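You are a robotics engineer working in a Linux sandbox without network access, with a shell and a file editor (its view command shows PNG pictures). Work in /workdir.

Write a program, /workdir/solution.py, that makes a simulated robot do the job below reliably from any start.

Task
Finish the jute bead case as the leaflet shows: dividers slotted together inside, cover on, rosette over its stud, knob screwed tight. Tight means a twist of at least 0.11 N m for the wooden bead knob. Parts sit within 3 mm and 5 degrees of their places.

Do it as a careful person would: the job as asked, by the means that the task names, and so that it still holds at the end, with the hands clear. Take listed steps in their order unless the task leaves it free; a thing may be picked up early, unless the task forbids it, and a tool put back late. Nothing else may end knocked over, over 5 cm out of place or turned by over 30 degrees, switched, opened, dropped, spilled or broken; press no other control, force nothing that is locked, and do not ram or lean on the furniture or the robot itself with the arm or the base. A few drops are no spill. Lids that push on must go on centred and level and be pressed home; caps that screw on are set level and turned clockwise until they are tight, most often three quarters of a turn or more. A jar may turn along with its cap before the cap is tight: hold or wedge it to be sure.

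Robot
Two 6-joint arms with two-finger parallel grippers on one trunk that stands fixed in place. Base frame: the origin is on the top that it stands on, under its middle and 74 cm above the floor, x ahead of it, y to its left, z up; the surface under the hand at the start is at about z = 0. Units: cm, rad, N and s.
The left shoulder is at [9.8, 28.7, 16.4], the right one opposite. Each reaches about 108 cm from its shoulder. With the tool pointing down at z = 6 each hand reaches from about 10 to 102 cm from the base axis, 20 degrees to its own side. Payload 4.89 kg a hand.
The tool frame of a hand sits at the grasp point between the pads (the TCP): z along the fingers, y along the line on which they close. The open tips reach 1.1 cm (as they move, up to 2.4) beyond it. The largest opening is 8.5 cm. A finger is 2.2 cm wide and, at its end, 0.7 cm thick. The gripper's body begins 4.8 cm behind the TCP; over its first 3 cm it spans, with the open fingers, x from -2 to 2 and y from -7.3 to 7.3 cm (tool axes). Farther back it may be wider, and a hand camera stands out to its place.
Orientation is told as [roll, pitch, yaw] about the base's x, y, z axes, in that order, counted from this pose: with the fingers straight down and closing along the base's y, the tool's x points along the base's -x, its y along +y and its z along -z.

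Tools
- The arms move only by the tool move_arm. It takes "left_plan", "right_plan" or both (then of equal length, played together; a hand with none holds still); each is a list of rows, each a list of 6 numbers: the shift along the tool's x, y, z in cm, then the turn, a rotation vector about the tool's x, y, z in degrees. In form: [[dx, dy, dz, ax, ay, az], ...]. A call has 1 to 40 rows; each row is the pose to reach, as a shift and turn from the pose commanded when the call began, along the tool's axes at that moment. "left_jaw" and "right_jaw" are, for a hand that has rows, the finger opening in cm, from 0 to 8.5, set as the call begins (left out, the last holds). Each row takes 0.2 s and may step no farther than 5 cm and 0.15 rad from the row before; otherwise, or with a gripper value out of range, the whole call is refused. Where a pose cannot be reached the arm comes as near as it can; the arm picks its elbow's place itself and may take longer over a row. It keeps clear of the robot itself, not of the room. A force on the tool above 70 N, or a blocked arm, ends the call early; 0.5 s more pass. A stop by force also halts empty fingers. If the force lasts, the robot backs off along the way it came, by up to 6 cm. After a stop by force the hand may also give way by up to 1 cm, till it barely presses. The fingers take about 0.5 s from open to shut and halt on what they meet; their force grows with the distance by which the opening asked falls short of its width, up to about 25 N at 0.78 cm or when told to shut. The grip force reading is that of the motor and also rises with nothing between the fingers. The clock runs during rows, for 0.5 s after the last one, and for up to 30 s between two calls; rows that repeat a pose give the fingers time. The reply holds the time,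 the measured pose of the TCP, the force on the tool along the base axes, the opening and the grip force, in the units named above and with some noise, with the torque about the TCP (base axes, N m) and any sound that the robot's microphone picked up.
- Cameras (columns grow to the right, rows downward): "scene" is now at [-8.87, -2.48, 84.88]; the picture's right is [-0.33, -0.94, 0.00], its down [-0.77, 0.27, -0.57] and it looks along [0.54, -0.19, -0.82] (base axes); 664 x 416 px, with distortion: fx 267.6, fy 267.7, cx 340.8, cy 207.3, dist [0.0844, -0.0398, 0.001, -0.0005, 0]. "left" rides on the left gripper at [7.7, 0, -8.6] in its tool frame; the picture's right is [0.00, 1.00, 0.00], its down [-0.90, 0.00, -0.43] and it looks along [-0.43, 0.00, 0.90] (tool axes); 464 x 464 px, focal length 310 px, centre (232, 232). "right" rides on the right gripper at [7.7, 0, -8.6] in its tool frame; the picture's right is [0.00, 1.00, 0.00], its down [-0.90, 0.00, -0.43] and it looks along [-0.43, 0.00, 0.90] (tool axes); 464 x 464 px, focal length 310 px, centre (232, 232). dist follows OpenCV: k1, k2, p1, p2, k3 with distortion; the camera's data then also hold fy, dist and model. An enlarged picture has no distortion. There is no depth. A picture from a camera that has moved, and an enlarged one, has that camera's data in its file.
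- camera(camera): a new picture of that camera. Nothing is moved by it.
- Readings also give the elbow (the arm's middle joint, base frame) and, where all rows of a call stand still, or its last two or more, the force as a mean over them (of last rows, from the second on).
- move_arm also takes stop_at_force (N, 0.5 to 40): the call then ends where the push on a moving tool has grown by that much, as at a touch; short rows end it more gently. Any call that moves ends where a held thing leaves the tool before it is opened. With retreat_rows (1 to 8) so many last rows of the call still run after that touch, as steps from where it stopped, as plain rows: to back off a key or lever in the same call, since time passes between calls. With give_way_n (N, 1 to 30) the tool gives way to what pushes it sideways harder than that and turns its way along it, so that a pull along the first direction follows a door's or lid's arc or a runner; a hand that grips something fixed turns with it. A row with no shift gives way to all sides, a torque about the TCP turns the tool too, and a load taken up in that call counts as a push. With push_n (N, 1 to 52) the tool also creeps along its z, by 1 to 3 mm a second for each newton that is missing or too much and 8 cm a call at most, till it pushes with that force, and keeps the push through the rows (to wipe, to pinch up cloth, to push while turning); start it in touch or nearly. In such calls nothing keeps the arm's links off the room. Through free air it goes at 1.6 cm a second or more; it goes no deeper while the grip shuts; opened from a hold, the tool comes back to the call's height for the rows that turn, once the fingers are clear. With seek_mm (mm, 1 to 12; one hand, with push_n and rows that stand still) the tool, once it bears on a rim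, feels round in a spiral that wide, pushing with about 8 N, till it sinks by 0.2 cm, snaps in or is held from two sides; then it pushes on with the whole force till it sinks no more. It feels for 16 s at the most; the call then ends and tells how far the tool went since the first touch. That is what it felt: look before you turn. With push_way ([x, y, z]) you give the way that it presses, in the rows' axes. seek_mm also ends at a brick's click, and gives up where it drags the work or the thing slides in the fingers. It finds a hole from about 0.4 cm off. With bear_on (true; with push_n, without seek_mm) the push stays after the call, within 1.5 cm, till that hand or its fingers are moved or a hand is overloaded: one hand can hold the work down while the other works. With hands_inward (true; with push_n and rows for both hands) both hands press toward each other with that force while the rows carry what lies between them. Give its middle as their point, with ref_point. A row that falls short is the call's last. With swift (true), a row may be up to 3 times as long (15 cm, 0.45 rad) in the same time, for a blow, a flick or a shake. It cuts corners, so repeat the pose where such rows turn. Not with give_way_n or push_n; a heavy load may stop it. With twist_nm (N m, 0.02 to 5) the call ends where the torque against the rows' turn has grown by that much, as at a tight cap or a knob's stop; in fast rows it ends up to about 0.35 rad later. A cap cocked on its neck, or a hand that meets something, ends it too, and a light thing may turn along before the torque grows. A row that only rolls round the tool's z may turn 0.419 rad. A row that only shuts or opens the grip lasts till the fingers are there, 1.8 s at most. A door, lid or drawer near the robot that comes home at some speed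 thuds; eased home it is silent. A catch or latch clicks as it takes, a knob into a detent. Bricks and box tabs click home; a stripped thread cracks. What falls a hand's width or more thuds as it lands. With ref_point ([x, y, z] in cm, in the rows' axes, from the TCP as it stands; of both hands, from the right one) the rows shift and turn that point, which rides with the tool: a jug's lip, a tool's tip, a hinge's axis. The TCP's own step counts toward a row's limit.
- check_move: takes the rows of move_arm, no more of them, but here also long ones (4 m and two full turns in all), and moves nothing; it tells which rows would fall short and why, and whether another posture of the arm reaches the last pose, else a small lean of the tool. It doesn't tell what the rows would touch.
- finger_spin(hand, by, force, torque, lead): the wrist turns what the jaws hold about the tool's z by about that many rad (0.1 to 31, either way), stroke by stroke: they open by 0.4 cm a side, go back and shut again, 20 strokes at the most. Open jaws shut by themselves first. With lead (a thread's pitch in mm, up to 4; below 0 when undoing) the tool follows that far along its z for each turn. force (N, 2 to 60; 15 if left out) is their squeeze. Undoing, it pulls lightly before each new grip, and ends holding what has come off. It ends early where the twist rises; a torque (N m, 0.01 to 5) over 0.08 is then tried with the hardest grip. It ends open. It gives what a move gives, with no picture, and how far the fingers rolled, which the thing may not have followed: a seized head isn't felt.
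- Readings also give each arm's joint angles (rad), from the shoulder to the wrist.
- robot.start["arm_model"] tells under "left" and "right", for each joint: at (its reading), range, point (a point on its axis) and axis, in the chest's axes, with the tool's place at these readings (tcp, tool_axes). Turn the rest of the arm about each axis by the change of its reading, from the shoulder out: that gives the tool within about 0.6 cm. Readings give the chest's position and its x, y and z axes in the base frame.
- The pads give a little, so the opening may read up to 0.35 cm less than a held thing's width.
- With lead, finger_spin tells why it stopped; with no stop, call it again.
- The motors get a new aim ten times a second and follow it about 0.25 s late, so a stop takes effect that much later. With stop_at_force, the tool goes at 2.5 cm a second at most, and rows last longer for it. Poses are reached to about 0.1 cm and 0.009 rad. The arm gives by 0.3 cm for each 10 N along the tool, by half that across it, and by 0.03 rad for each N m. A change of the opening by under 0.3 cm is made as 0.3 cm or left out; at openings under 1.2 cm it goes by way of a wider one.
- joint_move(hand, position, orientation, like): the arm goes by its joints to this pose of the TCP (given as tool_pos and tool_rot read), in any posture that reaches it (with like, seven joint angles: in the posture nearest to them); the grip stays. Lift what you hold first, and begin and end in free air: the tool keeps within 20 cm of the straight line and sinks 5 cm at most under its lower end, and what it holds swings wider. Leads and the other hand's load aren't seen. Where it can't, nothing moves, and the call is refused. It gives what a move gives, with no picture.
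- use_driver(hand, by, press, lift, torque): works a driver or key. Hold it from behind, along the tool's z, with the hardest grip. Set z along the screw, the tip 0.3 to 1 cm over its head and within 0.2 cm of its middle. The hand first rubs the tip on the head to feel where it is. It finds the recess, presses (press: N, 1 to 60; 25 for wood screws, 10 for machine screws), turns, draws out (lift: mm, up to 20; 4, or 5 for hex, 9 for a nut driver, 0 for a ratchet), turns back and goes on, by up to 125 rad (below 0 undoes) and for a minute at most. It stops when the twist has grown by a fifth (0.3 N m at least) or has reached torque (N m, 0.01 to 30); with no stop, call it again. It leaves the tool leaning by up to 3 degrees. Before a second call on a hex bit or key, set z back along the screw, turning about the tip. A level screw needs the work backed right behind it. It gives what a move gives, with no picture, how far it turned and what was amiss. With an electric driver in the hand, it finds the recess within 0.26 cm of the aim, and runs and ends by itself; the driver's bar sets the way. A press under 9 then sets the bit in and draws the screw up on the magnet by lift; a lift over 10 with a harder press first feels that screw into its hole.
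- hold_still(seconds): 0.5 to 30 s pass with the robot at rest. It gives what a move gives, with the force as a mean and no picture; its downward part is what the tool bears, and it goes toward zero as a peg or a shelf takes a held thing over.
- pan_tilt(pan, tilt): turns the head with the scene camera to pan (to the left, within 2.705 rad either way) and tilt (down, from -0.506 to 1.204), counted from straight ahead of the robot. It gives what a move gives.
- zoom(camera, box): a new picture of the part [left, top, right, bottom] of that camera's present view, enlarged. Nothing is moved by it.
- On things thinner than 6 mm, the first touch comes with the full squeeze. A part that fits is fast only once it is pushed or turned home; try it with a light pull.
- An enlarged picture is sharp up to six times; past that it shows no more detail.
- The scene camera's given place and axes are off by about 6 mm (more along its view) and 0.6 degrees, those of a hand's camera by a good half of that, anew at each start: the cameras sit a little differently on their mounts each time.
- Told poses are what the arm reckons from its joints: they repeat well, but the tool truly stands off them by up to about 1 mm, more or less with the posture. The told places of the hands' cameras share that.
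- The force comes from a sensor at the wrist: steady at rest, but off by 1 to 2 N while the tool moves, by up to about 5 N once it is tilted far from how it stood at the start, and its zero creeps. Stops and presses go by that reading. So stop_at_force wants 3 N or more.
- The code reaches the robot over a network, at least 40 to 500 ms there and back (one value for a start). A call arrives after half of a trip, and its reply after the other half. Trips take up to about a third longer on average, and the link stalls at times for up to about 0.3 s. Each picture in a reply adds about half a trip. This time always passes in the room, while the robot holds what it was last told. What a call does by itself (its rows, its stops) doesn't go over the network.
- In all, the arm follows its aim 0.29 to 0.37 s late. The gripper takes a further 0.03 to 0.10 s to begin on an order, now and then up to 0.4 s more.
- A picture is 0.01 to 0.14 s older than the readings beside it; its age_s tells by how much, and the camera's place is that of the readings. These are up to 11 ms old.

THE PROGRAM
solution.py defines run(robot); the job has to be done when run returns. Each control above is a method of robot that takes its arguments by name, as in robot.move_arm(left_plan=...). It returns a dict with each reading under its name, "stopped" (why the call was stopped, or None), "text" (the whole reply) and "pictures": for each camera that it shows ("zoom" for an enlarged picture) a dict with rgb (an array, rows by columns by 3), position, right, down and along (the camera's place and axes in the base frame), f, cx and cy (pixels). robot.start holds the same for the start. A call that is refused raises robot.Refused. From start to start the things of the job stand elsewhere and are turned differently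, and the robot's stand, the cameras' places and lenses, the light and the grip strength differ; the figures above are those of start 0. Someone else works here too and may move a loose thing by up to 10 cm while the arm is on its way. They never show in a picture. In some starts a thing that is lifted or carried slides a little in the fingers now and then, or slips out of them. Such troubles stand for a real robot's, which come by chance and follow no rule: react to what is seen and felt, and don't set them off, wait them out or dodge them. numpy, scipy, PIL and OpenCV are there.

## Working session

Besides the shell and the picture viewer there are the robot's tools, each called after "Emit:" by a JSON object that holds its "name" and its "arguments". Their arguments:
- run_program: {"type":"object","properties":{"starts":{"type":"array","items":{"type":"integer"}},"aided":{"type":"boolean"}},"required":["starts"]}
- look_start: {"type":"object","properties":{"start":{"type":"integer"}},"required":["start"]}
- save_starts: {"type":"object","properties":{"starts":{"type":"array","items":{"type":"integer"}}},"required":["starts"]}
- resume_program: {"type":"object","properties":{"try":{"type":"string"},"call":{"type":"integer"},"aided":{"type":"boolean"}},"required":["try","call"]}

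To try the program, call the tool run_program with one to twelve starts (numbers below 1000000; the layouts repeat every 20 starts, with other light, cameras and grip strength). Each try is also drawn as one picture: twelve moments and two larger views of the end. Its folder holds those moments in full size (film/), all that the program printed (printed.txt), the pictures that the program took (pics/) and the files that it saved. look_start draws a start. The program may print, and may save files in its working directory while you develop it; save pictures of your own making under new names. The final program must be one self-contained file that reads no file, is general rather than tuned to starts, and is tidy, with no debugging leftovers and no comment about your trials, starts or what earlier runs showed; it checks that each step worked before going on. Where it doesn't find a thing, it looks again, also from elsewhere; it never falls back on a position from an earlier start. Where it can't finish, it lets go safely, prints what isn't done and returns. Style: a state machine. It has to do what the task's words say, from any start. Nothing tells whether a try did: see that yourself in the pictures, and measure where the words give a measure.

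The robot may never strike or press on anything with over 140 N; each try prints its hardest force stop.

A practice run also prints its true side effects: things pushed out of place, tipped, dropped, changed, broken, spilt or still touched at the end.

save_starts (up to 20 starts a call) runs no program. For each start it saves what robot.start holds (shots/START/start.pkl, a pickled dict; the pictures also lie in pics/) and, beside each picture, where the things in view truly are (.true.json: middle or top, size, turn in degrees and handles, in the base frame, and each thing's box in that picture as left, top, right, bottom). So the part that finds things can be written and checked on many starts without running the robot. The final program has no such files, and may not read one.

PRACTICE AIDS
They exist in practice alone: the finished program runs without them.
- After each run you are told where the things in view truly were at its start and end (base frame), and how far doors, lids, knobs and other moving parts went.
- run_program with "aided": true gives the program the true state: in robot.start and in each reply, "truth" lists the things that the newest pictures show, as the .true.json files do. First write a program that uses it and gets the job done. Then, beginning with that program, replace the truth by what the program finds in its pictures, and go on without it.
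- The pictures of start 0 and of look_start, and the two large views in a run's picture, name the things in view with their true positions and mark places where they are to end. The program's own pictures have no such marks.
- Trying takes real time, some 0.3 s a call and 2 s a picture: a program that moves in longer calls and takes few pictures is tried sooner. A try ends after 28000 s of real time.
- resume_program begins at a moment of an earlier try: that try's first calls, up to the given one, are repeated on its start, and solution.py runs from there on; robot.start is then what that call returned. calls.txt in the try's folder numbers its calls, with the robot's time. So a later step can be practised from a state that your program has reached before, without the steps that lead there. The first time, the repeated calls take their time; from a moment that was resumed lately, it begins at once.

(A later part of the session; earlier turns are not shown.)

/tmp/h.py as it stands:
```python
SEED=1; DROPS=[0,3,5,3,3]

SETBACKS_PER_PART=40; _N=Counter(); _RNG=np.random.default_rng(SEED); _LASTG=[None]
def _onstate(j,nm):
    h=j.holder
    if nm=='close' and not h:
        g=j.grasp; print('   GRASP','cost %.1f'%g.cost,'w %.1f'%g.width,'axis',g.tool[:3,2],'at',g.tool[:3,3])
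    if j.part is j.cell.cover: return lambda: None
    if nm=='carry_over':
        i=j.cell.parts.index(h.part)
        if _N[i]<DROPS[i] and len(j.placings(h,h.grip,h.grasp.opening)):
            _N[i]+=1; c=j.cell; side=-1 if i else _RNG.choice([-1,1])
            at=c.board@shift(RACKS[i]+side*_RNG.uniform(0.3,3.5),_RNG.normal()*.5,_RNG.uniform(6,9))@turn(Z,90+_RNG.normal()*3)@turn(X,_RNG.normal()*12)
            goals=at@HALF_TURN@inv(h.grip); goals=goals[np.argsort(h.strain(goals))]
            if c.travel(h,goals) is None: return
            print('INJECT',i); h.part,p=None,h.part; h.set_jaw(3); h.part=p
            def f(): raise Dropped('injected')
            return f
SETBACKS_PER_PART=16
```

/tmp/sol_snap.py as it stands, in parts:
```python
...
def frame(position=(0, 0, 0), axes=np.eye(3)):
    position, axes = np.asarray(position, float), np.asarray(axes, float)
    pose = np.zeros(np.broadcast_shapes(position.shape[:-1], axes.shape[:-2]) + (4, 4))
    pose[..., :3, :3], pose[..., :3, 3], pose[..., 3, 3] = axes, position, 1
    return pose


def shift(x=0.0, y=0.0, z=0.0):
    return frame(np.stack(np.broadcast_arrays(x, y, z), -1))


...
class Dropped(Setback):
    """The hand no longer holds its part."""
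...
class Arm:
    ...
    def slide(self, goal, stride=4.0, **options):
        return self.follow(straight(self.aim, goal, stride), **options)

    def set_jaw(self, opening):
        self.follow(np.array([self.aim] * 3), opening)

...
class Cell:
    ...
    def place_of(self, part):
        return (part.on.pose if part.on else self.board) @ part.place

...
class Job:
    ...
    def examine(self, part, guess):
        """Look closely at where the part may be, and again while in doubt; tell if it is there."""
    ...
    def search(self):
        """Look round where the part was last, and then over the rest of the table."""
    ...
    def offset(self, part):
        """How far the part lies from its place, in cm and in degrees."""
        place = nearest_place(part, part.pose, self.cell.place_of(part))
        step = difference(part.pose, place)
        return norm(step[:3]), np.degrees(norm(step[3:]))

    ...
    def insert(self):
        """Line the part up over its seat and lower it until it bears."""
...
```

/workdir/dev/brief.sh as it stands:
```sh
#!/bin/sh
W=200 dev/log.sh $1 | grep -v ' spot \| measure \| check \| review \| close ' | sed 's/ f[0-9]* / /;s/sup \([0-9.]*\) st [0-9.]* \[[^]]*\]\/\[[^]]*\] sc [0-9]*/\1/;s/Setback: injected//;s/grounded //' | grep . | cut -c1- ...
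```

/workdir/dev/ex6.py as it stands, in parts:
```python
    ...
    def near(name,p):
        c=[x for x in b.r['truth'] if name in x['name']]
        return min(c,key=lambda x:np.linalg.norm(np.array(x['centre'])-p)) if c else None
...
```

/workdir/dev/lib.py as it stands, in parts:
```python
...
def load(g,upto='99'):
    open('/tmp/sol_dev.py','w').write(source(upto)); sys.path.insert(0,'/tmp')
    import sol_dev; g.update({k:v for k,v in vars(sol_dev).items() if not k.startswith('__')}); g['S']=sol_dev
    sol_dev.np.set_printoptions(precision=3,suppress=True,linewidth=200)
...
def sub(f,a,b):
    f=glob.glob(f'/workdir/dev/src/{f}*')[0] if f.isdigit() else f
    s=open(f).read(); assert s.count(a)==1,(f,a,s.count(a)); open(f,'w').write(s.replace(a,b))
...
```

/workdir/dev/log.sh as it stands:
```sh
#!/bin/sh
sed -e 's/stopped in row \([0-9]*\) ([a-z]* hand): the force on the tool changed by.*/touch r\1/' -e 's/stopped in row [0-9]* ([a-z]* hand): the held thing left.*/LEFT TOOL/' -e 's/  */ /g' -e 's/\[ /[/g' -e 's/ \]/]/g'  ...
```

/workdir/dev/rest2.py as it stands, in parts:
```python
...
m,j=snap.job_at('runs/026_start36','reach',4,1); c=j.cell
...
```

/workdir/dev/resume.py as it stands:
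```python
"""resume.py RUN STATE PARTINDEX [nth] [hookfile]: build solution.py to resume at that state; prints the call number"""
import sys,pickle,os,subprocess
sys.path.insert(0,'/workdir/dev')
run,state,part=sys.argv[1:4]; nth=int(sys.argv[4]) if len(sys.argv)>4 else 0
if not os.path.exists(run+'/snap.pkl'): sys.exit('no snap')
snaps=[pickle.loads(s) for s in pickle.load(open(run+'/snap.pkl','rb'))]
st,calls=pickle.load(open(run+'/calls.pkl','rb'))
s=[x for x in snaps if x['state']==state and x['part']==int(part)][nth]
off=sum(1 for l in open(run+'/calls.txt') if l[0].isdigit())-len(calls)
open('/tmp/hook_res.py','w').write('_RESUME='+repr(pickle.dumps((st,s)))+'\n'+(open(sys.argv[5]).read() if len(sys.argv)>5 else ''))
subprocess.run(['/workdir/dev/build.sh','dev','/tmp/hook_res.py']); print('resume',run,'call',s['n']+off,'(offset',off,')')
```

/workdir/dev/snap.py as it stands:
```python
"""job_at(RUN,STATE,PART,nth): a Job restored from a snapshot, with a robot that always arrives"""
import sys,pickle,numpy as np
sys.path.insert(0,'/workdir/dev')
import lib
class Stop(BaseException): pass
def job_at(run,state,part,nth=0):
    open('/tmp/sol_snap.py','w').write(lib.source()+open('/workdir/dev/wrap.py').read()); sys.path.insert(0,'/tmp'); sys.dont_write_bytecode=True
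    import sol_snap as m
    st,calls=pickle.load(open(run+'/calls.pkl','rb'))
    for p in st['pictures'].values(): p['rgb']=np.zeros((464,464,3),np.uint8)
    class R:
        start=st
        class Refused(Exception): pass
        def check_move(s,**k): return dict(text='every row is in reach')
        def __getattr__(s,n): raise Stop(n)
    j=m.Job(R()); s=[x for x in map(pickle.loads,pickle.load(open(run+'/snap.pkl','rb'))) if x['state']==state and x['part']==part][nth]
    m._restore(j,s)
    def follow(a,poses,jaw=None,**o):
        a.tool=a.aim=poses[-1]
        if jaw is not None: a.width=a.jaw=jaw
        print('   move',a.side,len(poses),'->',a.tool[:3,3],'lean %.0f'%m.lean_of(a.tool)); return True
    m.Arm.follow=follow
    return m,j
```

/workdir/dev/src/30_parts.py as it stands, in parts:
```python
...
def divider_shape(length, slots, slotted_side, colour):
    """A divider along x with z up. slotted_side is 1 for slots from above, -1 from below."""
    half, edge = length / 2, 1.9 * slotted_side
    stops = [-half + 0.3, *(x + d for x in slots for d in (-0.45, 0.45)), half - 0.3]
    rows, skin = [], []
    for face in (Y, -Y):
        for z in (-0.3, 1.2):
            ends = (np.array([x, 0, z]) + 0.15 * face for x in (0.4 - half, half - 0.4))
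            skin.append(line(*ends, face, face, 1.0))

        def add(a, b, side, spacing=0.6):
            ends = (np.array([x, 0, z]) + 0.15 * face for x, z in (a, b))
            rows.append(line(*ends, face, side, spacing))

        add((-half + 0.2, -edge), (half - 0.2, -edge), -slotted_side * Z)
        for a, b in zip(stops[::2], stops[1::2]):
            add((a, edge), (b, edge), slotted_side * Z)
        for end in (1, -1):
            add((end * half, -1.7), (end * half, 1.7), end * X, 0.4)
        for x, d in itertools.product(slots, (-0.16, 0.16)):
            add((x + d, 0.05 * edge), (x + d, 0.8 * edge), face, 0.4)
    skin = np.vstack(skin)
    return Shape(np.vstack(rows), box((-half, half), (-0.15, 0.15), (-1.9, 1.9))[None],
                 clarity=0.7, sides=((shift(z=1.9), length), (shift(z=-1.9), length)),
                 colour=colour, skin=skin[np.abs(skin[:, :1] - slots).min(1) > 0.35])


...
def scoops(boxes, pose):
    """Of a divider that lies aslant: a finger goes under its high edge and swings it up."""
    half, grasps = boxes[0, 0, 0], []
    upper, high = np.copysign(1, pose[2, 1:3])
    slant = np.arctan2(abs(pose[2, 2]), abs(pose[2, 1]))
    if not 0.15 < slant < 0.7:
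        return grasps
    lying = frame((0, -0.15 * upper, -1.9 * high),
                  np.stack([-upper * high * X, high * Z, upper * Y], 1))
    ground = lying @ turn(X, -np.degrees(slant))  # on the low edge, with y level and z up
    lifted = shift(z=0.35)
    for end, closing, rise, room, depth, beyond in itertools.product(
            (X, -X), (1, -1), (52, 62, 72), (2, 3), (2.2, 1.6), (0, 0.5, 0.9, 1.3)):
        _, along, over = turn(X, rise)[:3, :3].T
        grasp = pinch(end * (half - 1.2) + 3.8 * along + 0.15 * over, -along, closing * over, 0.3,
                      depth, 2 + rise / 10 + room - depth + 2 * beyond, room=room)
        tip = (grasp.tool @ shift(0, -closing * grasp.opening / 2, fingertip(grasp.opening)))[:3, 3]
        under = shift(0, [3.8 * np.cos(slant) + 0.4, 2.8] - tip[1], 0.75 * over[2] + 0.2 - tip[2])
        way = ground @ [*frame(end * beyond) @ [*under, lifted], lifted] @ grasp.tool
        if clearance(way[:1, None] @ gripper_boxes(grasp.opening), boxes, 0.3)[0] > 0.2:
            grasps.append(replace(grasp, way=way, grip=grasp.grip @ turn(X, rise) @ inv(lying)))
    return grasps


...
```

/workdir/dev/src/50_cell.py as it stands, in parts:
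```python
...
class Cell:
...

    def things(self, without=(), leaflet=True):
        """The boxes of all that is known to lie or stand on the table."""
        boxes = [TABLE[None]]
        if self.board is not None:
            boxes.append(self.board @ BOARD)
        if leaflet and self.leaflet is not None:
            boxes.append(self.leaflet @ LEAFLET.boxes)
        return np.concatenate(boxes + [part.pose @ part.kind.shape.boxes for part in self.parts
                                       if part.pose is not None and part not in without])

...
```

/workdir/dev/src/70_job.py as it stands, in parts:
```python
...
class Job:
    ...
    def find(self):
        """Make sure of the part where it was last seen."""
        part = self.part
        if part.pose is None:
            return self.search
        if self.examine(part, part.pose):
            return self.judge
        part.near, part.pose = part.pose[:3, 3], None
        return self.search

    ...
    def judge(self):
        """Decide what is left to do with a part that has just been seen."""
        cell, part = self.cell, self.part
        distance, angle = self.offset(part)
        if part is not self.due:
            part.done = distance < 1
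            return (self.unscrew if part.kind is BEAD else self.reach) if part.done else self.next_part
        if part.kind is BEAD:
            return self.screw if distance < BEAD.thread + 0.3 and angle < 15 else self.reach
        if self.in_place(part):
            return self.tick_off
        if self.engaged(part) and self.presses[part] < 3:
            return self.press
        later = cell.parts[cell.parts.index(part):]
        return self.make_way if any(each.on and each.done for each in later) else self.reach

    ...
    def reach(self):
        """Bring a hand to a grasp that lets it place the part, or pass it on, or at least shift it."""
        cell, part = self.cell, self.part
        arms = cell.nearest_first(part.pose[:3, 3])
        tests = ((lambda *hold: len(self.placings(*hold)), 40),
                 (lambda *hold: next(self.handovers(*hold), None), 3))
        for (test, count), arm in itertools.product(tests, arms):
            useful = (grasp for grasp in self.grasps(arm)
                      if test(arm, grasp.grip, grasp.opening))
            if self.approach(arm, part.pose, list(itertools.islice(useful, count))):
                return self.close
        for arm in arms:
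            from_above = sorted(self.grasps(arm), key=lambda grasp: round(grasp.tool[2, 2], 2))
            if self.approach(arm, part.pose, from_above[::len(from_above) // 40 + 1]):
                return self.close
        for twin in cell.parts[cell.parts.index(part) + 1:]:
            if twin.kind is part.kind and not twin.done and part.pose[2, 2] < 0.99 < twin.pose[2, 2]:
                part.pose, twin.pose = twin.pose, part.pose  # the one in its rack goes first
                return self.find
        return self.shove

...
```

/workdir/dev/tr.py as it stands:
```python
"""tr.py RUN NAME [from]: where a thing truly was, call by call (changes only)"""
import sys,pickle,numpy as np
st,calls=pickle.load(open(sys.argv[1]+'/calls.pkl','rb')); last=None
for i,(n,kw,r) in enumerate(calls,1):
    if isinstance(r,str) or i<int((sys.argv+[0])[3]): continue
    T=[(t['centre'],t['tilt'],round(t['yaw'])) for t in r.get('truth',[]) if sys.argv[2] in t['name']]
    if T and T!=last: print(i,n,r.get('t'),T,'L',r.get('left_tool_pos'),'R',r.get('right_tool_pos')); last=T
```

```bash
cd /workdir && python3 dev/tr.py runs/035_start54 short 188 | head -4 | cut -c1-170;  python3 dev/tr.py runs/035_start56 short 130 | head -4 | cut -c1-170; python3 dev/tr.py runs/035_start58 short 138 | head -4 | cut -c1-170; cat dev/replay.py | head -30; sed -n 1,400p dev/src/20_*
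```

```text
188 move_arm 325.8 [([27.4, -8.1, 3.3], 0, 0), ([27.5, -4.4, 3.3], 0, -2), ([27.5, 31.1, 2.8], 0, 0)] L [27.64, -4.47, 11.51] R [33.05, -22.04, 15.31]
220 move_arm 386.8 [([27.4, -8.3, 3.3], 1, 0), ([27.5, -4.5, 3.3], 0, -3), ([27.5, 31.1, 2.8], 0, 0)] L [36.05, 35.65, 33.04] R [30.98, -6.45, 6.32]
221 move_arm 388.5 [([27.4, -8.3, 8.1], 1, 1), ([27.4, -4.5, 8.1], 0, -3), ([27.5, 31.1, 2.8], 0, 0)] L [36.05, 35.65, 33.04] R [30.96, -6.46, 11.08]
222 check_move None [([27.4, -8.3, 8.1], 1, 1), ([27.5, -4.5, 8.1], 0, -3), ([27.5, 31.1, 2.8], 0, 0)] L None R None
130 zoom None [([32.5, -13.3, 3.3], 0, 0), ([32.5, 20.5, 2.8], 0, 0), ([32.5, 26.0, 2.8], 0, 0)] L None R None
274 move_arm 470.5 [([32.4, -13.3, 8.0], 0, 0), ([32.5, 20.5, 2.8], 0, 0), ([32.5, 26.0, 2.8], 0, 0)] L [35.98, 35.69, 32.94] R [32.75, -7.46, 11.73]
275 check_move None [([32.4, -13.3, 8.0], 1, 0), ([32.5, 20.5, 2.8], 0, 0), ([32.5, 26.0, 2.8], 0, 0)] L None R None
276 move_arm 476.4 [([20.0, 0.7, 12.7], 39, -75), ([32.5, 20.5, 2.8], 0, 0), ([32.5, 26.0, 2.8], 0, 0)] L [35.98, 35.7, 32.94] R [26.35, -0.28, 15.32]
138 move_arm 244.8 [([32.5, -3.3, 3.3], 0, 0), ([32.5, 0.5, 3.3], 0, 0), ([32.5, 36.0, 2.8], 0, 0)] L [32.36, 0.52, 11.51] R [41.9, -15.04, 15.27]
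243 move_arm 431.3 [([32.5, -3.4, 3.3], 1, 0), ([32.5, 0.4, 3.4], 4, 0), ([32.5, 36.0, 2.8], 0, 0)] L [36.0, 35.73, 32.95] R [32.26, 1.66, 6.52]
244 move_arm 432.8 [([32.5, -3.4, 3.3], 0, 0), ([32.5, 0.4, 3.3], 3, 0), ([32.5, 36.0, 2.8], 0, 0)] L [36.0, 35.73, 32.95] R [32.13, 2.65, 11.46]
289 move_arm 499.1 [([32.5, -3.4, 3.3], 2, 0), ([32.5, 0.4, 3.3], 3, 0), ([32.5, 36.0, 2.8], 0, 0)] L [35.96, 35.71, 33.06] R [32.4, 1.72, 6.23]
"""replay.py RUN [--cur] [fit numbers to draw...]; replays a recorded run, saving chosen fits to /tmp/fit_N.pkl and pics/a.png"""
import re,sys,os,glob,pickle,types,numpy as np,cv2
sys.path.insert(0,'/workdir/dev')
import lib
class End(BaseException): pass
class Fake:
    class Refused(Exception): pass
    def __init__(s,run):
        s.run=run; st,s.calls=pickle.load(open(run+'/calls.pkl','rb')); s.n=0; s.files=sorted((f for f in glob.glob(run+'/pics/*.png') if re.match(r'\d+_(left|right|zoom|scene).png',os.path.basename(f)) and not os.path.basename(f).startswith('000')),key=lambda f:int(os.path.basename(f).split('_')[0])); s.start=s.fill(st,0)
    def fill(s,r,n):
        r=dict(r); r['pictures']={c:dict(p,rgb=cv2.imread(s.files.pop(0))[...,::-1].copy() if n else np.zeros((464,464,3),np.uint8)) for c,p in r.get('pictures',{}).items()}; return r
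    def __getattr__(s,name):
        def call(**kw):
            if s.n>=len(s.calls) or s.calls[s.n][0]!=name: print('REPLAY ENDS at',s.n,name); raise End
            r=s.calls[s.n][2]; s.n+=1
            if isinstance(r,str): raise s.Refused(r)
            return s.fill(r,s.n)
        return call
def replay(run,cur=False,onfit=None,onstate=None):
    run=os.path.abspath(run)
    src=lib.source()+open('/workdir/dev/wrap.py').read() if cur else open(run+'/solution.py').read()
    tmp='/tmp/rp%d'%os.getpid(); os.makedirs(tmp,exist_ok=True); open(tmp+'/sol_rp.py','w').write(src); sys.path.insert(0,tmp); sys.modules.pop('sol_rp',None); sys.dont_write_bytecode=True
    import sol_rp as m
    if onfit: m._onfit=onfit
    if onstate:
        old=getattr(m,'_onstate',None); m._onstate=lambda j,n: onstate(j,n) or (old and old(j,n))
    cwd=os.getcwd(); os.chdir(tmp)
    try: m.run(Fake(run))
    except End: pass
    finally: os.chdir(cwd)

# --------------------------------------------------------------------------------- vision

@dataclass(eq=False)
class Shape:
    """What can be seen of a thing, and the room that it takes.

    A row of edges holds a point, the edge's direction, the normals of the two faces that
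    meet there, 1 where the edge shows only as part of the outline, and how the colour inside
    that outline differs from the one outside, if that is known.
    """
    edges: np.ndarray
    boxes: np.ndarray
    contrasts: tuple = (1, 1, 1)  # how much changes in brightness, brownness and pinkness count
    roughness: float = 0.04  # how closely a found edge has to lie to one of these
    clarity: float = 0.6  # the share of the edges that a good picture shows
    sides: tuple = ()  # the long straight edges, as (a frame with x along it, its length)
    colour: tuple = ()  # its least and greatest hue in degrees, and its least saturation
    skin: np.ndarray = None  # points that have this colour, in rows like those of the edges

    def thinned(self, count):
        return replace(self, edges=self.edges[::max(1, len(self.edges) // count)])

    def landmarks(self, pose):
        """A few points spread evenly over the shape."""
        points = self.edges[:, :3]
        picked = [points[norm(points, axis=1).argmax()]]
        while len(picked) < 12:
            picked.append(points[norm(points[:, None] - picked, axis=-1).min(1).argmax()])
        return carry(pose, np.array(picked))

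    @property
    def radius(self):
        return norm(self.edges[:, :3], axis=1).max()

    def showing(self, eyes):
        """Which edges face each of these eyes, given in the shape's own frame."""
        points, first, second = self.edges[:, :3], self.edges[:, 6:9], self.edges[:, 9:12]
        a = eyes @ first.T > np.sum(points * first, 1)
        b = eyes @ second.T > np.sum(points * second, 1)
        return np.where(self.edges[:, 12] > 0, a ^ b, a | b)


def edge_rows(points, direction, first, second, outline=False):
    columns = np.broadcast_arrays(points, direction, first, second)
    return np.hstack([*columns, np.tile([outline, 0, 0, 0], (len(points), 1))])


def tinted(rows, bright=0, red=0, yellow=0):
    return np.hstack([rows[:, :13], np.tile([bright, red, yellow], (len(rows), 1))])


def line(a, b, first, second, spacing=0.5, outline=False):
    a, b = np.asarray(a, float), np.asarray(b, float)
    count = max(2, round(norm(b - a) / spacing))
    points = a + np.outer((np.arange(count) + 0.5) / count, b - a)
    return edge_rows(points, unit(b - a), first, second, outline)


def rectangle(length, width, z, corner, first=(0, 1), second=(0, 1), outline=False):
    """Four sides without their corners; the faces' normals are given as (outward, upward)."""
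    rows = []
    for out, far, across in zip((X, -X, Y, -Y), (length, length, width, width),
                                (width, width, length, length)):
        middle, span = out * far / 2 + Z * z, np.cross(Z, out) * (across / 2 - corner)
        rows.append(line(middle - span, middle + span, out * first[0] + Z * first[1],
                         out * second[0] + Z * second[1], 0.7, outline))
    return np.vstack(rows)


def piping(length, width, z, radius):
    """The outlines of a round cord that runs along a rectangle."""
    before, out, after = (turn(Z, np.arange(-45, 226, 30) + d)[:, :2, 0] for d in (-15, 0, 15))
    return np.vstack([rectangle(length + 2 * x, width + 2 * x, z + up, 0.6, a, b, True)
                      for (x, up), a, b in zip(radius * out, before, after)])


def ring(radius, z, first=(0, 1), second=(0, 1), outline=False, count=32):
    """A circle round the z axis, with the faces' normals given as for a rectangle."""
    out = turn(Z, np.arange(count) * 360 / count)[:, :3, 0]
    return edge_rows(out * radius + Z * z, np.cross(Z, out), out * first[0] + Z * first[1],
                     out * second[0] + Z * second[1], outline)


def lathe(profile, spacing=0.2, count=32):
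    """The outline of a turned body, whose profile runs from the bottom to the top."""
    profile = np.array(profile, float)
    normals = unit(np.diff(profile, axis=0)[:, ::-1] * (1, -1))
    rows = [ring(*corner, before, after, True, count)
            for corner, before, after in zip(profile[1:], normals, normals[1:]) if corner[0]]
    for low, high, normal in zip(profile, profile[1:], normals):
        if abs(normal[1]) < 0.95:
            for angle in np.arange(count) * 360 / count:
                before, out, after = turn(Z, angle + np.arange(-1, 2) * 180 / count)[:, :3, 0]
                rows.append(line(out * low[0] + Z * low[1], out * high[0] + Z * high[1],
                                 before * normal[0] + Z * normal[1],
                                 after * normal[0] + Z * normal[1], spacing, True))
    return np.vstack(rows)


# From a shot's brightness, redness and yellowness to brightness, brownness and pinkness.
CONTRAST_AXES = np.array([(1, 0, 0), (0, 0.8, 0.6), (0, 0.6, -0.8)])


class EdgeMap:
    """A picture's edges, with the nearest one for every pixel and direction."""
    BINS = 12

    def __init__(self, colours, contrasts):
        mix = np.float32(np.diag(contrasts) @ CONTRAST_AXES)
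        image = cv2.GaussianBlur(colours @ mix.T, (0, 0), 1.0)
        gx, gy = cv2.Sobel(image, -1, 1, 0) / 8, cv2.Sobel(image, -1, 0, 1) / 8
        xx, xy, yy = (gx * gx).sum(2), (gx * gy).sum(2), (gy * gy).sum(2)
        angle = np.arctan2(2 * xy, xx - yy) / 2
        strength = np.sqrt((xx + yy + np.hypot(xx - yy, 2 * xy)) / 2)
        floor = np.clip(2.5 * np.percentile(strength, 25), 0.006, 0.03)
        dx, dy = (np.int16(np.minimum(strength / floor, 100) * 100 * f(angle))
                  for f in (np.cos, np.sin))
        v, u = np.nonzero(cv2.Canny(dx, dy, 100, 220, L2gradient=True))
        self.angle = angle[v, u]
        across = np.stack([np.cos(self.angle), np.sin(self.angle)], 1)
        pixels = np.stack([u, v], 1)
        a, b, c = (sample(strength, pixels + k * across) for k in (-1, 0, 1))
        peak = np.clip((a - c) / np.minimum(2 * (a - 2 * b + c), -1e-9), -0.7, 0.7)
        self.points = np.vstack([pixels + across * peak[:, None], [1e4, 1e4]])
        self.weight = np.append(b / (b + 1.5 * floor), 0)
        slopes = inv(mix) @ np.stack([gx[v, u], gy[v, u]], -1)
        self.slopes = np.concatenate([slopes, np.zeros((1, 3, 2))])
        self.nearest = np.empty((self.BINS,) + angle.shape, np.int32)
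        self.clutter = np.empty((self.BINS,) + angle.shape, np.float32)
        self.pixels, self.bins = (v, u), []
        for k in range(self.BINS):
            chosen = np.flatnonzero(np.abs(np.cos(self.angle - k * np.pi / self.BINS)) > 0.955)
            empty = np.ones(angle.shape, np.uint8)
            empty[v[chosen], u[chosen]] = 0
            _, labels = cv2.distanceTransformWithLabels(empty, cv2.DIST_L2, 5,
                                                        labelType=cv2.DIST_LABEL_PIXEL)
            self.nearest[k] = np.append(-1, chosen)[labels]
            self.clutter[k] = cv2.blur(np.float32(1 - empty), (21, 21))
            self.bins.append(chosen)

    def segments(self, shortest=20):
        """The ends of the straight runs of edges."""
        found = [np.zeros((0, 2, 2))]
        for k, chosen in enumerate(self.bins):
            where = tuple(index[chosen] for index in self.pixels)
            mask = np.zeros(self.nearest.shape[1:], np.uint8)
            mask[where] = 1
            labels = cv2.connectedComponents(cv2.dilate(mask, np.ones((2, 2), np.uint8)))[1][where]
            for label in np.flatnonzero(np.bincount(labels) >= shortest):
                points = self.points[chosen[labels == label]]
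                middle = points.mean(0)
                along, across = np.linalg.eigh(np.cov(points.T))[1].T[::-1]
                reach = (points - middle) @ along
                bearing = np.arctan2(across[1], across[0]) - k * np.pi / self.BINS
                if np.std((points - middle) @ across) < 2 and abs(np.cos(bearing)) > 0.985:
                    found.append([middle + np.outer([reach.min(), reach.max()], along)])
        return np.concatenate(found)


def sample(image, pixels):
    """The image's values at these fractional pixels."""
    return map_coordinates(image, pixels.T[::-1], order=1, mode="nearest")


class Shot:
    """A picture with its camera's pose."""

    def __init__(self, picture, mount=np.eye(4), cast=0.0, screens=np.zeros((0, 4, 4))):
        axes = np.stack([picture[name] for name in ("right", "down", "along")], 1)
        self.told = frame(picture["position"], Rotation.from_matrix(axes).as_matrix())
        self.camera = self.told @ mount
        self.f, self.centre = picture["f"], np.array([picture["cx"], picture["cy"]]) - 0.5
        self.rgb = np.asarray(picture["rgb"])
        self.size = np.array(self.rgb.shape[1::-1])
        red, green, blue = np.log(self.rgb.astype(np.float32) + 24).transpose(2, 0, 1)
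        self.colours = np.dstack([(red + green + blue) / 3, 2 * (red - green),
                                  (red + green) / 2 - blue]) - np.float32(cast)
        self.screens, self.maps = screens, {}
        self.squeeze = np.eye(4)  # how a hand deforms the part that is looked for
        self.depth = np.full(self.size[::-1] // 2 + 1, np.inf)

    @property
    def eye(self):
        return self.camera[:3, 3]

    def edge_map(self, shape):
        if shape.contrasts not in self.maps:
            self.maps[shape.contrasts] = EdgeMap(self.colours, shape.contrasts)
        return self.maps[shape.contrasts]

    def unlike(self, colour):
        """Which pixels are plainly not of this colour, with allowance for glare."""
        if colour not in self.maps:
            _, red, yellow = cv2.GaussianBlur(self.colours, (0, 0), 1.5).transpose(2, 0, 1)
            hue, saturation = np.degrees(np.arctan2(yellow, red)), np.hypot(red, yellow)
            (low, high, least), peak = colour, self.rgb.max(2)
            off = np.maximum(low - hue, hue - high)
            self.maps[colour] = np.where(peak > 235, (off > 25) & (saturation > 0.1),
                                         ((off > 0) | (saturation < least)) & (peak > 30))
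        return self.maps[colour]

    def stains(self, shape, poses):
        """For each pose: how many points of the skin show in a wrong colour, and how many show."""
        poses = self.squeeze @ poses
        points = carry(poses, shape.skin[:, :3])
        normals = shape.skin[:, 6:9] @ np.swapaxes(poses[:, :3, :3], 1, 2)
        showing = (np.sum(unit(self.eye - points) * normals, -1) > 0.3) & self.sees(points)
        u, v = np.rint(self.project(points)[0] * showing[..., None]).astype(int).T
        return (self.unlike(shape.colour)[v, u].T & showing).sum(1), showing.sum(1)

    def project(self, points):
        local = (points - self.eye) @ self.camera[:3, :3]
        depth = np.maximum(local[..., 2], 1e-3)
        return local[..., :2] / depth[..., None] * self.f + self.centre, depth

    def rays(self, pixels):
        flat = (pixels - self.centre) / self.f
        return np.concatenate([flat, np.ones_like(flat[..., :1])], -1) @ self.camera[:3, :3].T

    def expect(self, boxes):
        """Note how far each line of sight runs before it meets a known thing or an arm."""
        height, width = self.depth.shape
        rays = self.rays(2.0 * np.dstack(np.meshgrid(np.arange(width), np.arange(height))))
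        depth = np.full((height, width), 500, np.float32)
        for solid in np.concatenate([boxes, self.screens]):
            pixels, ahead = self.project(carry(solid, CUBE))
            if ahead.max() < 0.5:
                continue
            if ahead.min() < 0.5:
                pixels = np.array([(0, 0), self.size])
            low = np.clip(pixels.min(0) / 2, 0, (width, height)).astype(int)
            high = np.clip(pixels.max(0) / 2 + 2, 0, (width, height)).astype(int)
            part = np.s_[low[1]:high[1], low[0]:high[0]]
            depth[part] = np.minimum(depth[part], ray_depth(self.eye, rays[part], solid))
        self.depth = cv2.erode(depth, np.ones((3, 3), np.uint8))
        return self

    def sees(self, points):
        pixels, depth = self.project(points)
        inside = ((pixels > 2) & (pixels < self.size - 3)).all(-1)
        u, v = np.moveaxis(np.where(inside[..., None], pixels / 2 + 0.5, 0).astype(int), -1, 0)
        return inside & (depth < self.depth[v, u] + 0.5)

    def match(self, shape, poses, blur):
        """Pair the edges that would show at each pose with the nearest ones in the picture.

        Gives, for each pair: the pose's index, the edge's point, the direction across it,
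        the gap that way in cm, how well it is matched, and how well it would be by chance.
        """
        poses = self.squeeze @ poses
        n, s = np.nonzero(shape.showing((inv(poses) @ self.camera[:, 3])[:, :3]))
        axes = poses[n, :3, :3]
        points = np.einsum("kij,kj->ki", axes, shape.edges[s, :3]) + poses[n, :3, 3]
        seen = self.sees(points)
        n, points, axes, rows = n[seen], points[seen], axes[seen], shape.edges[s[seen]]
        direction = unit(np.einsum("kij,kj->ki", axes, rows[:, 3:6]))
        across = np.cross(unit(points - self.eye), direction)
        length = norm(across, axis=1)
        across = unit(across)
        pixels, depth = self.project(points)
        normal = unit(across @ self.camera[:3, :2])
        edges = self.edge_map(shape)
        k = np.rint(np.arctan2(normal[:, 1], normal[:, 0]) / np.pi * edges.BINS).astype(int)
        where = (k % edges.BINS, *np.rint(pixels.T[::-1]).astype(int))
        nearest = edges.nearest[where]
        offset = edges.points[nearest] - pixels
        gap = np.sum(offset * normal, 1)
        slack = np.maximum(blur * self.f / depth, 0.8)
        miss = gap ** 2 + np.maximum(np.sum(offset ** 2, 1) - gap ** 2 - 1, 0) / 4
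        quality = edges.weight[nearest] / (1 + miss / slack ** 2 / 2) ** 2
        if rows[:, 13:].any():
            outward = np.where(rows[:, 12:13] > 0, rows[:, 6:9] + rows[:, 9:12],
                               np.cross(rows[:, 3:6], rows[:, 6:9]))
            outward = np.einsum("kij,kj,ki->k", axes, outward, across)
            change = np.einsum("kc,kcd,kd->k", rows[:, 13:], edges.slopes[nearest], normal)
            quality[outward * change > 0] = 0
        chance = 0.7 * (1 - np.exp(-2 * slack * edges.clutter[where]))
        return (n, carry(inv(self.squeeze), points), across @ self.squeeze[:3, :3],
                gap * depth / self.f, quality * length, chance * length, length)


@dataclass
class Fit:
    pose: np.ndarray
    score: float
    found: np.ndarray  # edge points, in each shot
    expected: np.ndarray
    stained: float  # the share of the skin that has a wrong colour
    information: np.ndarray
    clarity: float

    @property
    def support(self):
        """The share of the edges that are found; about 1 where the pose is the true one."""
        return self.found.sum() / max(self.expected.sum(), 15) / self.clarity

    @property
    def seen(self):
        """Enough edges are found, and neither the colour nor half of the shots speak against it."""
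        agreeing = self.found + 3 > 0.45 * self.clarity * self.expected
        return (self.support > 0.62 and self.stained < 0.4
                and np.sum(~agreeing) < np.sum(agreeing & (self.found > 5)))


def evidence(shape, shots, poses, blur):
    """For each shot and pose: the score, the edges found and expected, and the stains."""
    totals = np.zeros((5, len(shots), len(poses)))
    for (i, shot), start in itertools.product(enumerate(shots), range(0, len(poses), 1000)):
        some = np.s_[start:start + 1000]
        n, *_, quality, chance, length = shot.match(shape, poses[some], blur)
        for total, value in zip(totals, (quality - chance / 2 - 0.15 * length, quality, length)):
            total[i] += np.bincount(n + start, value, len(poses))
        if shape.colour:
            totals[3:, i, some] = shot.stains(shape, poses[some])
    totals[0] -= 0.7 * totals[3]
    return totals


def scores(shape, shots, poses, blur):
    return evidence(shape, shots, poses, blur)[0].sum(0)


def leeway(shifts, degrees, axes=np.eye(3)):
    """How far a pose may lie from a guess, along and about these axes of the base frame."""
    spread = np.concatenate([np.broadcast_to(shifts, 3), np.radians(np.broadcast_to(degrees, 3))])
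    return np.kron(np.eye(2), axes) * spread


def nudged(poses, steps):
    """The poses shifted, and turned about their own origins, along the base frame's axes."""
    return frame(poses[..., :3, 3] + steps[..., :3], rotation(steps[..., 3:]) @ poses[..., :3, :3])


def difference(poses, others):
    """The steps that nudge the poses onto the others."""
    return to_step(frame(others[..., :3, 3] - poses[..., :3, 3],
                         others[..., :3, :3] @ np.swapaxes(poses[..., :3, :3], -1, -2)))


def settle(shape, shots, poses, anchors, play, blur):
    """One Gauss-Newton step for each pose, tied to its anchor by the leeway."""
    stiffness = np.zeros((len(poses), 6, 6))
    pull = np.zeros((len(poses), 6))
    for shot in shots:
        n, points, across, gap, quality, _, _ = shot.match(shape, poses, blur)
        rows = np.hstack([across, np.cross(points - poses[n, :3, 3], across)])
        weighted = rows * (quality / (2 * blur + 0.05) ** 2)[:, None]
        limits = np.searchsorted(n, range(len(poses) + 1))
        for i, (low, high) in enumerate(zip(limits, limits[1:])):
            stiffness[i] += weighted[low:high].T @ rows[low:high]
            pull[i] += weighted[low:high].T @ gap[low:high]
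    prior = inv(play @ play.T)
    pull += difference(poses, anchors) @ prior
    return nudged(poses, np.linalg.solve(stiffness + prior, pull[..., None])[..., 0]), stiffness


def best_fits(shape, shots, seeds, play, blur, keep=40, anchor=None):
    """Fit the shape from the most promising seeds; the best fit comes first."""
    if not len(seeds):
        return []
    poses = seeds[np.argsort(-scores(shape, shots, seeds, blur))[:keep]]
    anchors = poses if anchor is None else anchor
    for blur in np.repeat(np.geomspace(blur, shape.roughness, 4), 3):
        poses, stiffness = settle(shape, shots, poses, anchors, play, blur)
    score, found, expected, stains, skin = evidence(shape, shots, poses, shape.roughness)
    fits = map(Fit, poses, score.sum(0), found.T, expected.T, stains.sum(0) / (skin.sum(0) + 4),
               stiffness, itertools.repeat(shape.clarity))
    return sorted(fits, key=lambda fit: -fit.score)


def scatter(poses, play, count):
    """Poses strewn about the given ones, most of them close by."""
    steps = np.random.default_rng(0).normal(size=(count, 6)) * np.linspace(0, 1.2, count)[:, None]
    return nudged(np.reshape(poses, (-1, 1, 4, 4)), steps @ play.T).reshape(-1, 4, 4)


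def fit_near(shape, shots, guess, play, tries=600):
    """The best fit within about the leeway of the guess."""
    blur = np.clip(0.2 * norm(play[:3], 2), 0.07, 0.25)
    best = best_fits(shape, shots, scatter(guess, play, tries), play, blur, 24, guess)[0]
    for trust in (0.003, 0.02):
        doubt = np.linalg.cholesky(inv(trust * best.information + inv(play @ play.T)))
        again = best_fits(shape, shots, scatter(best.pose, doubt, tries // 2), play, 0.07, 16, guess)
        best = max(best, again[0], key=lambda fit: fit.score)
    return best
```

```bash
cd /workdir && python3 - <<'E'
import glob,re,numpy as np
from collections import defaultdict
D=defaultdict(list)
for f in glob.glob('runs/03[3-9]*/log.txt')+glob.glob('runs/04*/log.txt')+glob.glob('runs/02[5-6]*/log.txt'):
    for l in open(f):
        m=re.search(r'f\d+ (\w+)(?: \[.*?\])? (long|short|rosette|knob) x(\d) sup ([\d.]+) st ([\d.]+).*ERR \[(.*?)\]',l)
        if m and (m[2] in('long','short') or f>'runs/035'):
            e=np.linalg.norm([float(x) for x in m[6].split()])
            if e<0.4: D[m[2],m[1],'true'].append((float(m[4]),float(m[5])))
            elif e>1.2 and 'UNSEEN' not in l: D[m[2],m[1],'FALSE'].append((float(m[4]),float(m[5])))
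for k in sorted(D):
    a=np.array(D[k]); print(k,len(a),'sup',np.percentile(a[:,0],[0,2,50,100]).round(2),'st',np.percentile(a[:,1],[0,25,50,90,98,100]).round(2))
E
```

```text
('knob', 'check', 'true') 2 sup [1.22 1.22 1.22 1.22] st [0.07 0.07 0.07 0.07 0.07 0.07]
('knob', 'close', 'true') 3 sup [1.28 1.28 1.34 1.36] st [0.05 0.05 0.05 0.13 0.15 0.15]
('knob', 'measure', 'true') 4 sup [1.18 1.18 1.21 1.24] st [0.06 0.06 0.08 0.1  0.1  0.1 ]
('knob', 'review', 'true') 2 sup [0.88 0.88 0.96 1.04] st [0.03 0.03 0.03 0.03 0.03 0.03]
('knob', 'spot', 'true') 12 sup [0.89 0.9  1.04 1.4 ] st [0.   0.   0.01 0.06 0.07 0.07]
('long', 'check', 'true') 151 sup [0.87 0.89 1.   1.19] st [0. 0. 0. 0. 0. 0.]
('long', 'close', 'true') 131 sup [0.7  0.71 1.16 1.31] st [0. 0. 0. 0. 0. 0.]
('long', 'grounded', 'true') 44 sup [1.01 1.04 1.17 1.28] st [0.   0.   0.   0.   0.07 0.1 ]
('long', 'measure', 'true') 153 sup [0.55 0.76 0.94 1.14] st [0.   0.   0.   0.   0.   0.23]
('long', 'spot', 'FALSE') 2 sup [0.68 0.68 0.68 0.69] st [0. 0. 0. 0. 0. 0.]
('long', 'spot', 'true') 213 sup [0.65 0.7  0.96 1.17] st [0.   0.   0.   0.   0.   0.32]
('rosette', 'check', 'true') 4 sup [1.05 1.05 1.06 1.06] st [0. 0. 0. 0. 0. 0.]
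('rosette', 'close', 'true') 5 sup [1.17 1.17 1.28 1.35] st [0. 0. 0. 0. 0. 0.]
('rosette', 'measure', 'true') 8 sup [1.09 1.09 1.14 1.2 ] st [0. 0. 0. 0. 0. 0.]
('rosette', 'review', 'true') 2 sup [1.15 1.15 1.16 1.17] st [0. 0. 0. 0. 0. 0.]
('rosette', 'spot', 'true') 13 sup [0.89 0.89 1.04 1.22] st [0. 0. 0. 0. 0. 0.]
('short', 'check', 'true') 214 sup [0.76 0.81 0.95 1.16] st [0.   0.   0.   0.   0.   0.06]
('short', 'close', 'FALSE') 4 sup [0.68 0.68 0.73 0.98] st [0.22 0.22 0.3  0.39 0.39 0.39]
('short', 'close', 'true') 163 sup [0.63 0.77 1.18 1.35] st [0. 0. 0. 0. 0. 0.]
('short', 'grounded', 'true') 59 sup [0.96 0.98 1.18 1.26] st [0. 0. 0. 0. 0. 0.]
('short', 'measure', 'true') 226 sup [0.76 0.8  0.92 1.1 ] st [0.  0.  0.  0.  0.1 0.1]
('short', 'spot', 'FALSE') 57 sup [0.63 0.63 0.81 1.05] st [0.   0.   0.18 0.33 0.38 0.39]
('short', 'spot', 'true') 270 sup [0.55 0.69 0.97 1.16] st [0.   0.   0.   0.   0.12 0.3 ]
```

```bash
cd /workdir && python3 - <<'E'
import sys; sys.path.insert(0,'dev')
from lib import sub,between
sub('20','''in rows like those of the edges
''','''in rows like those of the edges
    mottling: float = 0.4  # the share of the skin that may show in another colour
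''')
sub('20','''    information: np.ndarray
    clarity: float
''','''    information: np.ndarray
    shape: Shape
''')
sub('20',"15) / self.clarity","15) / self.shape.clarity")
sub('20',"0.45 * self.clarity","0.45 * self.shape.clarity")
sub('20',"self.stained < 0.4\n","self.stained < self.shape.mottling\n")
sub('20',"itertools.repeat(shape.clarity)","itertools.repeat(shape)")
sub('30',".min(1) > 0.35])",".min(1) > 0.35], mottling=0.15)")
sub('50','''    def things(self''','''    def twins(self, part):
        """The other parts of the same kind that are not in their places."""
        return [twin for twin in self.parts
                if twin.kind is part.kind and twin is not part and not twin.done]

    def things(self''')
sub('70','''        part = self.part
        grid = sorted(''','''        cell, part = self.cell, self.part
        for place in map(cell.place_of, [part, *cell.twins(part)]):
            if norm(place[:2, 3] - part.near[:2]) < 2.5 and self.examine(part, place):
                return self.judge
        grid = sorted(''')
sub('70','''        cell, part = self.cell, self.part
        distance, angle = self.offset(part)
''','''        cell, part = self.cell, self.part
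        for twin in cell.twins(part):
            if norm((cell.place_of(twin) - part.pose)[:2, 3]) < 1:
                part.place, twin.place = twin.place, part.place
        distance, angle = self.offset(part)
''')
sub('70','''        for twin in cell.parts[cell.parts.index(part) + 1:]:
            if twin.kind is part.kind and not twin.done and part.pose''','''        for twin in cell.twins(part):
            if part.pose''')
sub('30',"0.15 < slant < 0.7","0.15 < slant < 1.45")
sub('30',"(52, 62, 72), (2, 3)","np.clip(np.degrees(slant) + (35, 45, 55), 0, (70, 80, 90)),\n            (2, 3)")
sub('30','''        under = shift(0, [3.8 * np.cos(slant) + 0.4, 2.8] - tip[1], 0.75 * over[2] + 0.2 - tip[2])
''','''        under = shift(0, np.maximum(3.8 * np.cos(slant) + (0.4, -0.85) - tip[1], 0),
                      max(0.75 * over[2] + 0.2, 3.8 * np.sin(slant) - 1.4) - tip[2])
''')
E
python3 dev/rest2.py | cut -c1-200
cat > dev/hook_case.py <<'E'

SETBACKS_PER_PART=12; _N=Counter(); _RNG=np.random.default_rng(SEED)
def _onstate(j,nm):
    h=j.holder
    if nm=='close' and not h:
        g=j.grasp; print('   GRASP',len(g.way),'cost %.1f'%g.cost,'w %.1f'%g.width)
    if j.part is j.cell.cover: return lambda: None
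    if nm=='align':
        i=j.cell.parts.index(h.part)
        if _N[i]<DROPS[i]:
            _N[i]+=1; n=h.load[:3,1]; a=h.load[:3,0]
            h.slide(frame(n*_RNG.normal()*SIG+a*_RNG.normal()*.15+Z*_RNG.uniform(0,1))@h.aim)
            print('INJECT',i); h.part,p=None,h.part; h.set_jaw(3); h.part=p
            def f(): raise Dropped('injected')
            return f
E
cat > dev/brief2.sh <<'E'
#!/bin/sh
dev/brief.sh $1 | sed 's/ axis.*//;s/ ERR \(\[[^]]*\]\) T / \1 T/' | grep -v 'touch r\|is seen' | awk '/GRASP|INJECT/{printf " %s",$0; next}{printf "\n%s",$0}' | sed 's/\[reach\] //;s/\[close\] //;s/\[carry_over\] //' | cut -c1-150
E
chmod +x dev/brief2.sh
(echo 'SEED=1; DROPS=[2,2,3,3,3]; SIG=0.7'; cat dev/hook_case.py) > /tmp/h.py; python3 dev/resume.py runs/034_start51 reach 0 0 /tmp/h.py
```

```text
rack 0 {'edge': 40, 'twin': 4, 'scoop': 16} 0.2s
rack 1 {'edge': 46, 'scoop': 14} 0.1s
rack 2 {'edge': 36, 'scoop': 21, 'twin': 3} 0.2s
rack 4 {'edge': 42, 'scoop': 16, 'none': 2} 0.3s (39.6 -0.4 z0.8 roll-19 pitch1 yaw88)none (40.0 1.5 z0.7 roll-17 pitch0 yaw91)none
way 0 {'edge': 59, 'scoop': 1} 0.1s
way 1 {'edge': 59, 'scoop': 1} 0.1s
way 2 {'edge': 59, 'scoop': 1} 0.1s
way 4 {'edge': 56, 'shoved': 2, 'scoop': 2} 0.1s (14.7 0.7 z2.0 roll-25 pitch2 yaw86)shoved (-2.2 -2.4 z5.4 roll0 pitch0 yaw173)shoved
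resume runs/034_start51 call 46 (offset 0 )
```

Emit:
{"name": "resume_program", "arguments": {"try": "034_start51", "call": 46, "aided": true}}

```text
start 51: the program ran to its end; ended at 1041 s after 504 calls; force stops 0; side effects: none; picture: runs/041_start51/film.png
truly, at the start (base frame, cm): long card divider middle [32.5, 14.0, 2.8], turned 0.0 degrees; long card divider middle [32.5, 19.5, 2.8], turned 0.0 degrees; short card divider middle [32.5, 25.0, 2.8], turned 0.0 degrees; short card divider middle [32.5, 30.5, 2.8], turned 0.0 degrees; short card divider middle [32.5, 36.0, 2.8], turned 0.0 degrees; bead case cover middle [30.7, -19.1, 3.2], turned 71.0 degrees; pierced rosette middle [14.9, -27.3, 0.5], turned -15.0 degrees; wooden bead knob middle [42.4, -30.8, 1.9], turned -40.0 degrees; bead case leaflet middle [58.9, 10.2, 13.3], turned -90.0 degrees; jute bead case middle [32.5, 0.5, 3.5], turned -90.0 degrees; project board middle [32.5, 0.5, 1.4], turned -90.0 degrees
truly, at the end (base frame, cm): long card divider middle [34.2, 0.4, 3.3], turned -90.0 degrees; long card divider middle [30.8, 0.5, 3.3], turned -90.0 degrees; short card divider middle [32.5, -3.4, 3.3], turned -1.0 degrees; short card divider middle [32.5, 0.5, 3.3], turned -1.0 degrees; short card divider middle [32.4, 4.3, 3.3], turned -1.0 degrees; bead case cover middle [30.7, -19.1, 3.2], turned 71.0 degrees; pierced rosette middle [14.9, -27.3, 0.5], turned -15.0 degrees; wooden bead knob middle [42.4, -30.8, 1.9], turned -40.0 degrees; jute bead case middle [32.5, 0.5, 3.5], turned -90.0 degrees; project board middle [32.5, 0.5, 1.4], turned -90.0 degrees; bead case leaflet middle [58.9, 10.2, 13.3], turned -90.0 degrees; light switch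 rocker middle [73.5, -52.0, 45.3], turned to 7.0 degrees (shut -7.0, open 7.0)
truly, parts that move: light switch rocker turns from -7 (shut) to 7 (open) degrees: 7 at the start, 7 to 7 on the way, 7 at the end
setbacks 13 | [find] cover #504 t=1040.6 cpu=137
```

```bash
cd /workdir && dev/brief2.sh runs/041_start51
```

```text
  GRASP 1 cost 0.0 w 0.3 [align] INJECT 0
 #26 long x2 1.16 [34.29 0.53 3.3] tilt 0.4 yaw 90.1 [0.09 -0.07 -0.] T0 yaw -90
 #32 long x2 1.04 [32.51 19.43 2.8] tilt 0.3 yaw -179.9 [0.01 -0.07 -0.] T0 yaw 0  GRASP 1 cost 0.0 w 0.3 [align] INJECT 1
 #61 long x4 1.09 [31.68 0.51 3.31] tilt 0.7 yaw 90.0 [-0.02 0.01 0.01] T1 yaw -90  GRASP 1 cost 0.0 w 0.3 [align] INJECT 1 [reach] [close]  GRASP 1 c
 #156 short x2 1.10 [32.51 24.95 2.78] tilt 0.6 yaw -179.9 [0.01 -0.05 -0.02] T0 yaw 0  GRASP 1 cost 0.0 w 0.3 [align] INJECT 2
Setback: the short divider is not seen in its place
Setback: the short divider is not seen in its place
Setback: the short divider is not seen in its place  GRASP 1 cost 0.0 w 0.3 [align] INJECT 2 [reach] [close]  GRASP 1 cost 0.0 w 0.3 [carry_over] [ali
 #386 short x2 1.10 [32.5 30.49 2.8] tilt 1.0 yaw 179.9 [-0. -0.01 0.] T0 yaw 0  GRASP 1 cost 0.0 w 0.3 [align] INJECT 3 [reach] [close]  GRASP 1 cost
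 #451 short x2 0.99 [32.5 35.92 2.79] tilt 0.9 yaw -179.2 [-0. -0.08 -0.01] T0 yaw 0  GRASP 1 cost 0.0 w 0.3 [align] INJECT 4
 #485 short x2 0.85 [32.54 6.03 7.16] tilt 6.1 yaw -179.7 [0.04 -0.07 -0.14] T6 yaw 0  GRASP 1 cost 0.0 w 0.3 [align] INJECT 4
[find] 
```

```bash
cd /workdir && W=220 dev/log.sh runs/041_start51 | sed -n '/INJECT 2/,/INJECT 3/p' | grep -v ' check [lr]\| measure \| spot \|injected' | sed 's/ f[0-9]* / /;s/sup \([0-9.]*\) st [0-9.]* \(\[[^]]*\]\/\[[^]]*\]\)/\1/;s/ sc [0-9]*//' | cut -c1-150 | head -40
```

```text
[carry_over] [align] INJECT 2
[press]  #232 right [35.37, -3.61, 9.43] F [0.4, 0.0, 2.0] w 0.0 touch r11
[check]  #236 check short x2 0.85 [32.54 -3.57 5.17] tilt 5.5 yaw 179.4 ERR [0.04 -0.07 0.07] T 6 yaw -1
 #236 check short x2 0.61 UNSEEN [32.5 -2.85 3.52] tilt 2.2 yaw -179.4 ERR [0. 0.65 -1.58] T 6 yaw -1
Setback: the short divider is not seen in its place
[press]  #245 right [35.42, -3.61, 9.4] F [0.8, 0.7, 3.5] w 0.0 touch r12
[check]  #249 check short x2 0.82 [32.52 -3.55 5.17] tilt 6.6 yaw 179.9 ERR [0.02 -0.05 0.07] T 7 yaw 0
 #249 check short x2 0.48 UNSEEN [32.64 -2.99 3.47] tilt 0.8 yaw -179.1 ERR [0.14 0.51 -1.63] T 7 yaw 0
Setback: the short divider is not seen in its place
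[press]  #258 right [35.46, -3.61, 9.39] F [0.7, 0.5, 3.2] w 0.0 touch r12
[check]  #262 check short x2 0.78 [32.53 -3.55 5.18] tilt 4.5 yaw 179.9 ERR [0.03 -0.15 0.08] T 4 yaw 0
 #262 check short x2 0.61 UNSEEN [32.53 -2.83 3.55] tilt 1.2 yaw -179.2 ERR [0.03 0.57 -1.55] T 4 yaw 0
Setback: the short divider is not seen in its place
[reach] [close]  GRASP 1 cost 0.0 w 0.3
 #271 close short x1 1.09 [32.5 -3.47 5.14] tilt 4.5 yaw 179.7 ERR [-0. -0.07 0.04] T 4 yaw 0
[carry_over] [align] INJECT 2
[reach] [close]  GRASP 1 cost 0.0 w 0.3
 #318 close short x1 1.06 [32.52 -2.81 5.2] tilt 0.4 yaw 0.0 ERR [0.02 -0.01 -0.] T 0 yaw 0
[carry_over] [align] INJECT 2
[reach] [close]  GRASP 1 cost 0.0 w 0.3
 #363 close short x1 1.12 [32.51 -2.9 5.2] tilt 0.2 yaw -0.0 ERR [0.11 0. -0.] T 0 yaw 0
[insert]  #376 right [32.58, -3.34, 6.1] F [-0.2, 0.1, 1.8] w 0.27 touch r20
[release] [check]  #380 check short x2 0.81 [32.63 -3.46 3.32] tilt 0.8 yaw -0.4 ERR [0.13 -0.06 0.02] T 0 yaw -1
 #380 check short x2 0.83 [32.62 -3.47 3.32] tilt 0.8 yaw -0.4 ERR [0.12 -0.07 0.02] T 0 yaw -1
The short divider is seen 1.4 mm and 0.9 degrees from its place.
 #386 grounded short x2 1.10 [32.5 30.49 2.8] tilt 1.0 yaw 179.9 ERR [-0. -0.01 0.] T 0 yaw 0
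[reach] [close]  GRASP 1 cost 0.0 w 0.3
 #389 close short x1 1.16 [32.5 30.51 2.8] tilt 0.9 yaw -179.9 ERR [-0. 0.01 0.] T 0 yaw 0
[carry_over] [align] INJECT 3
```

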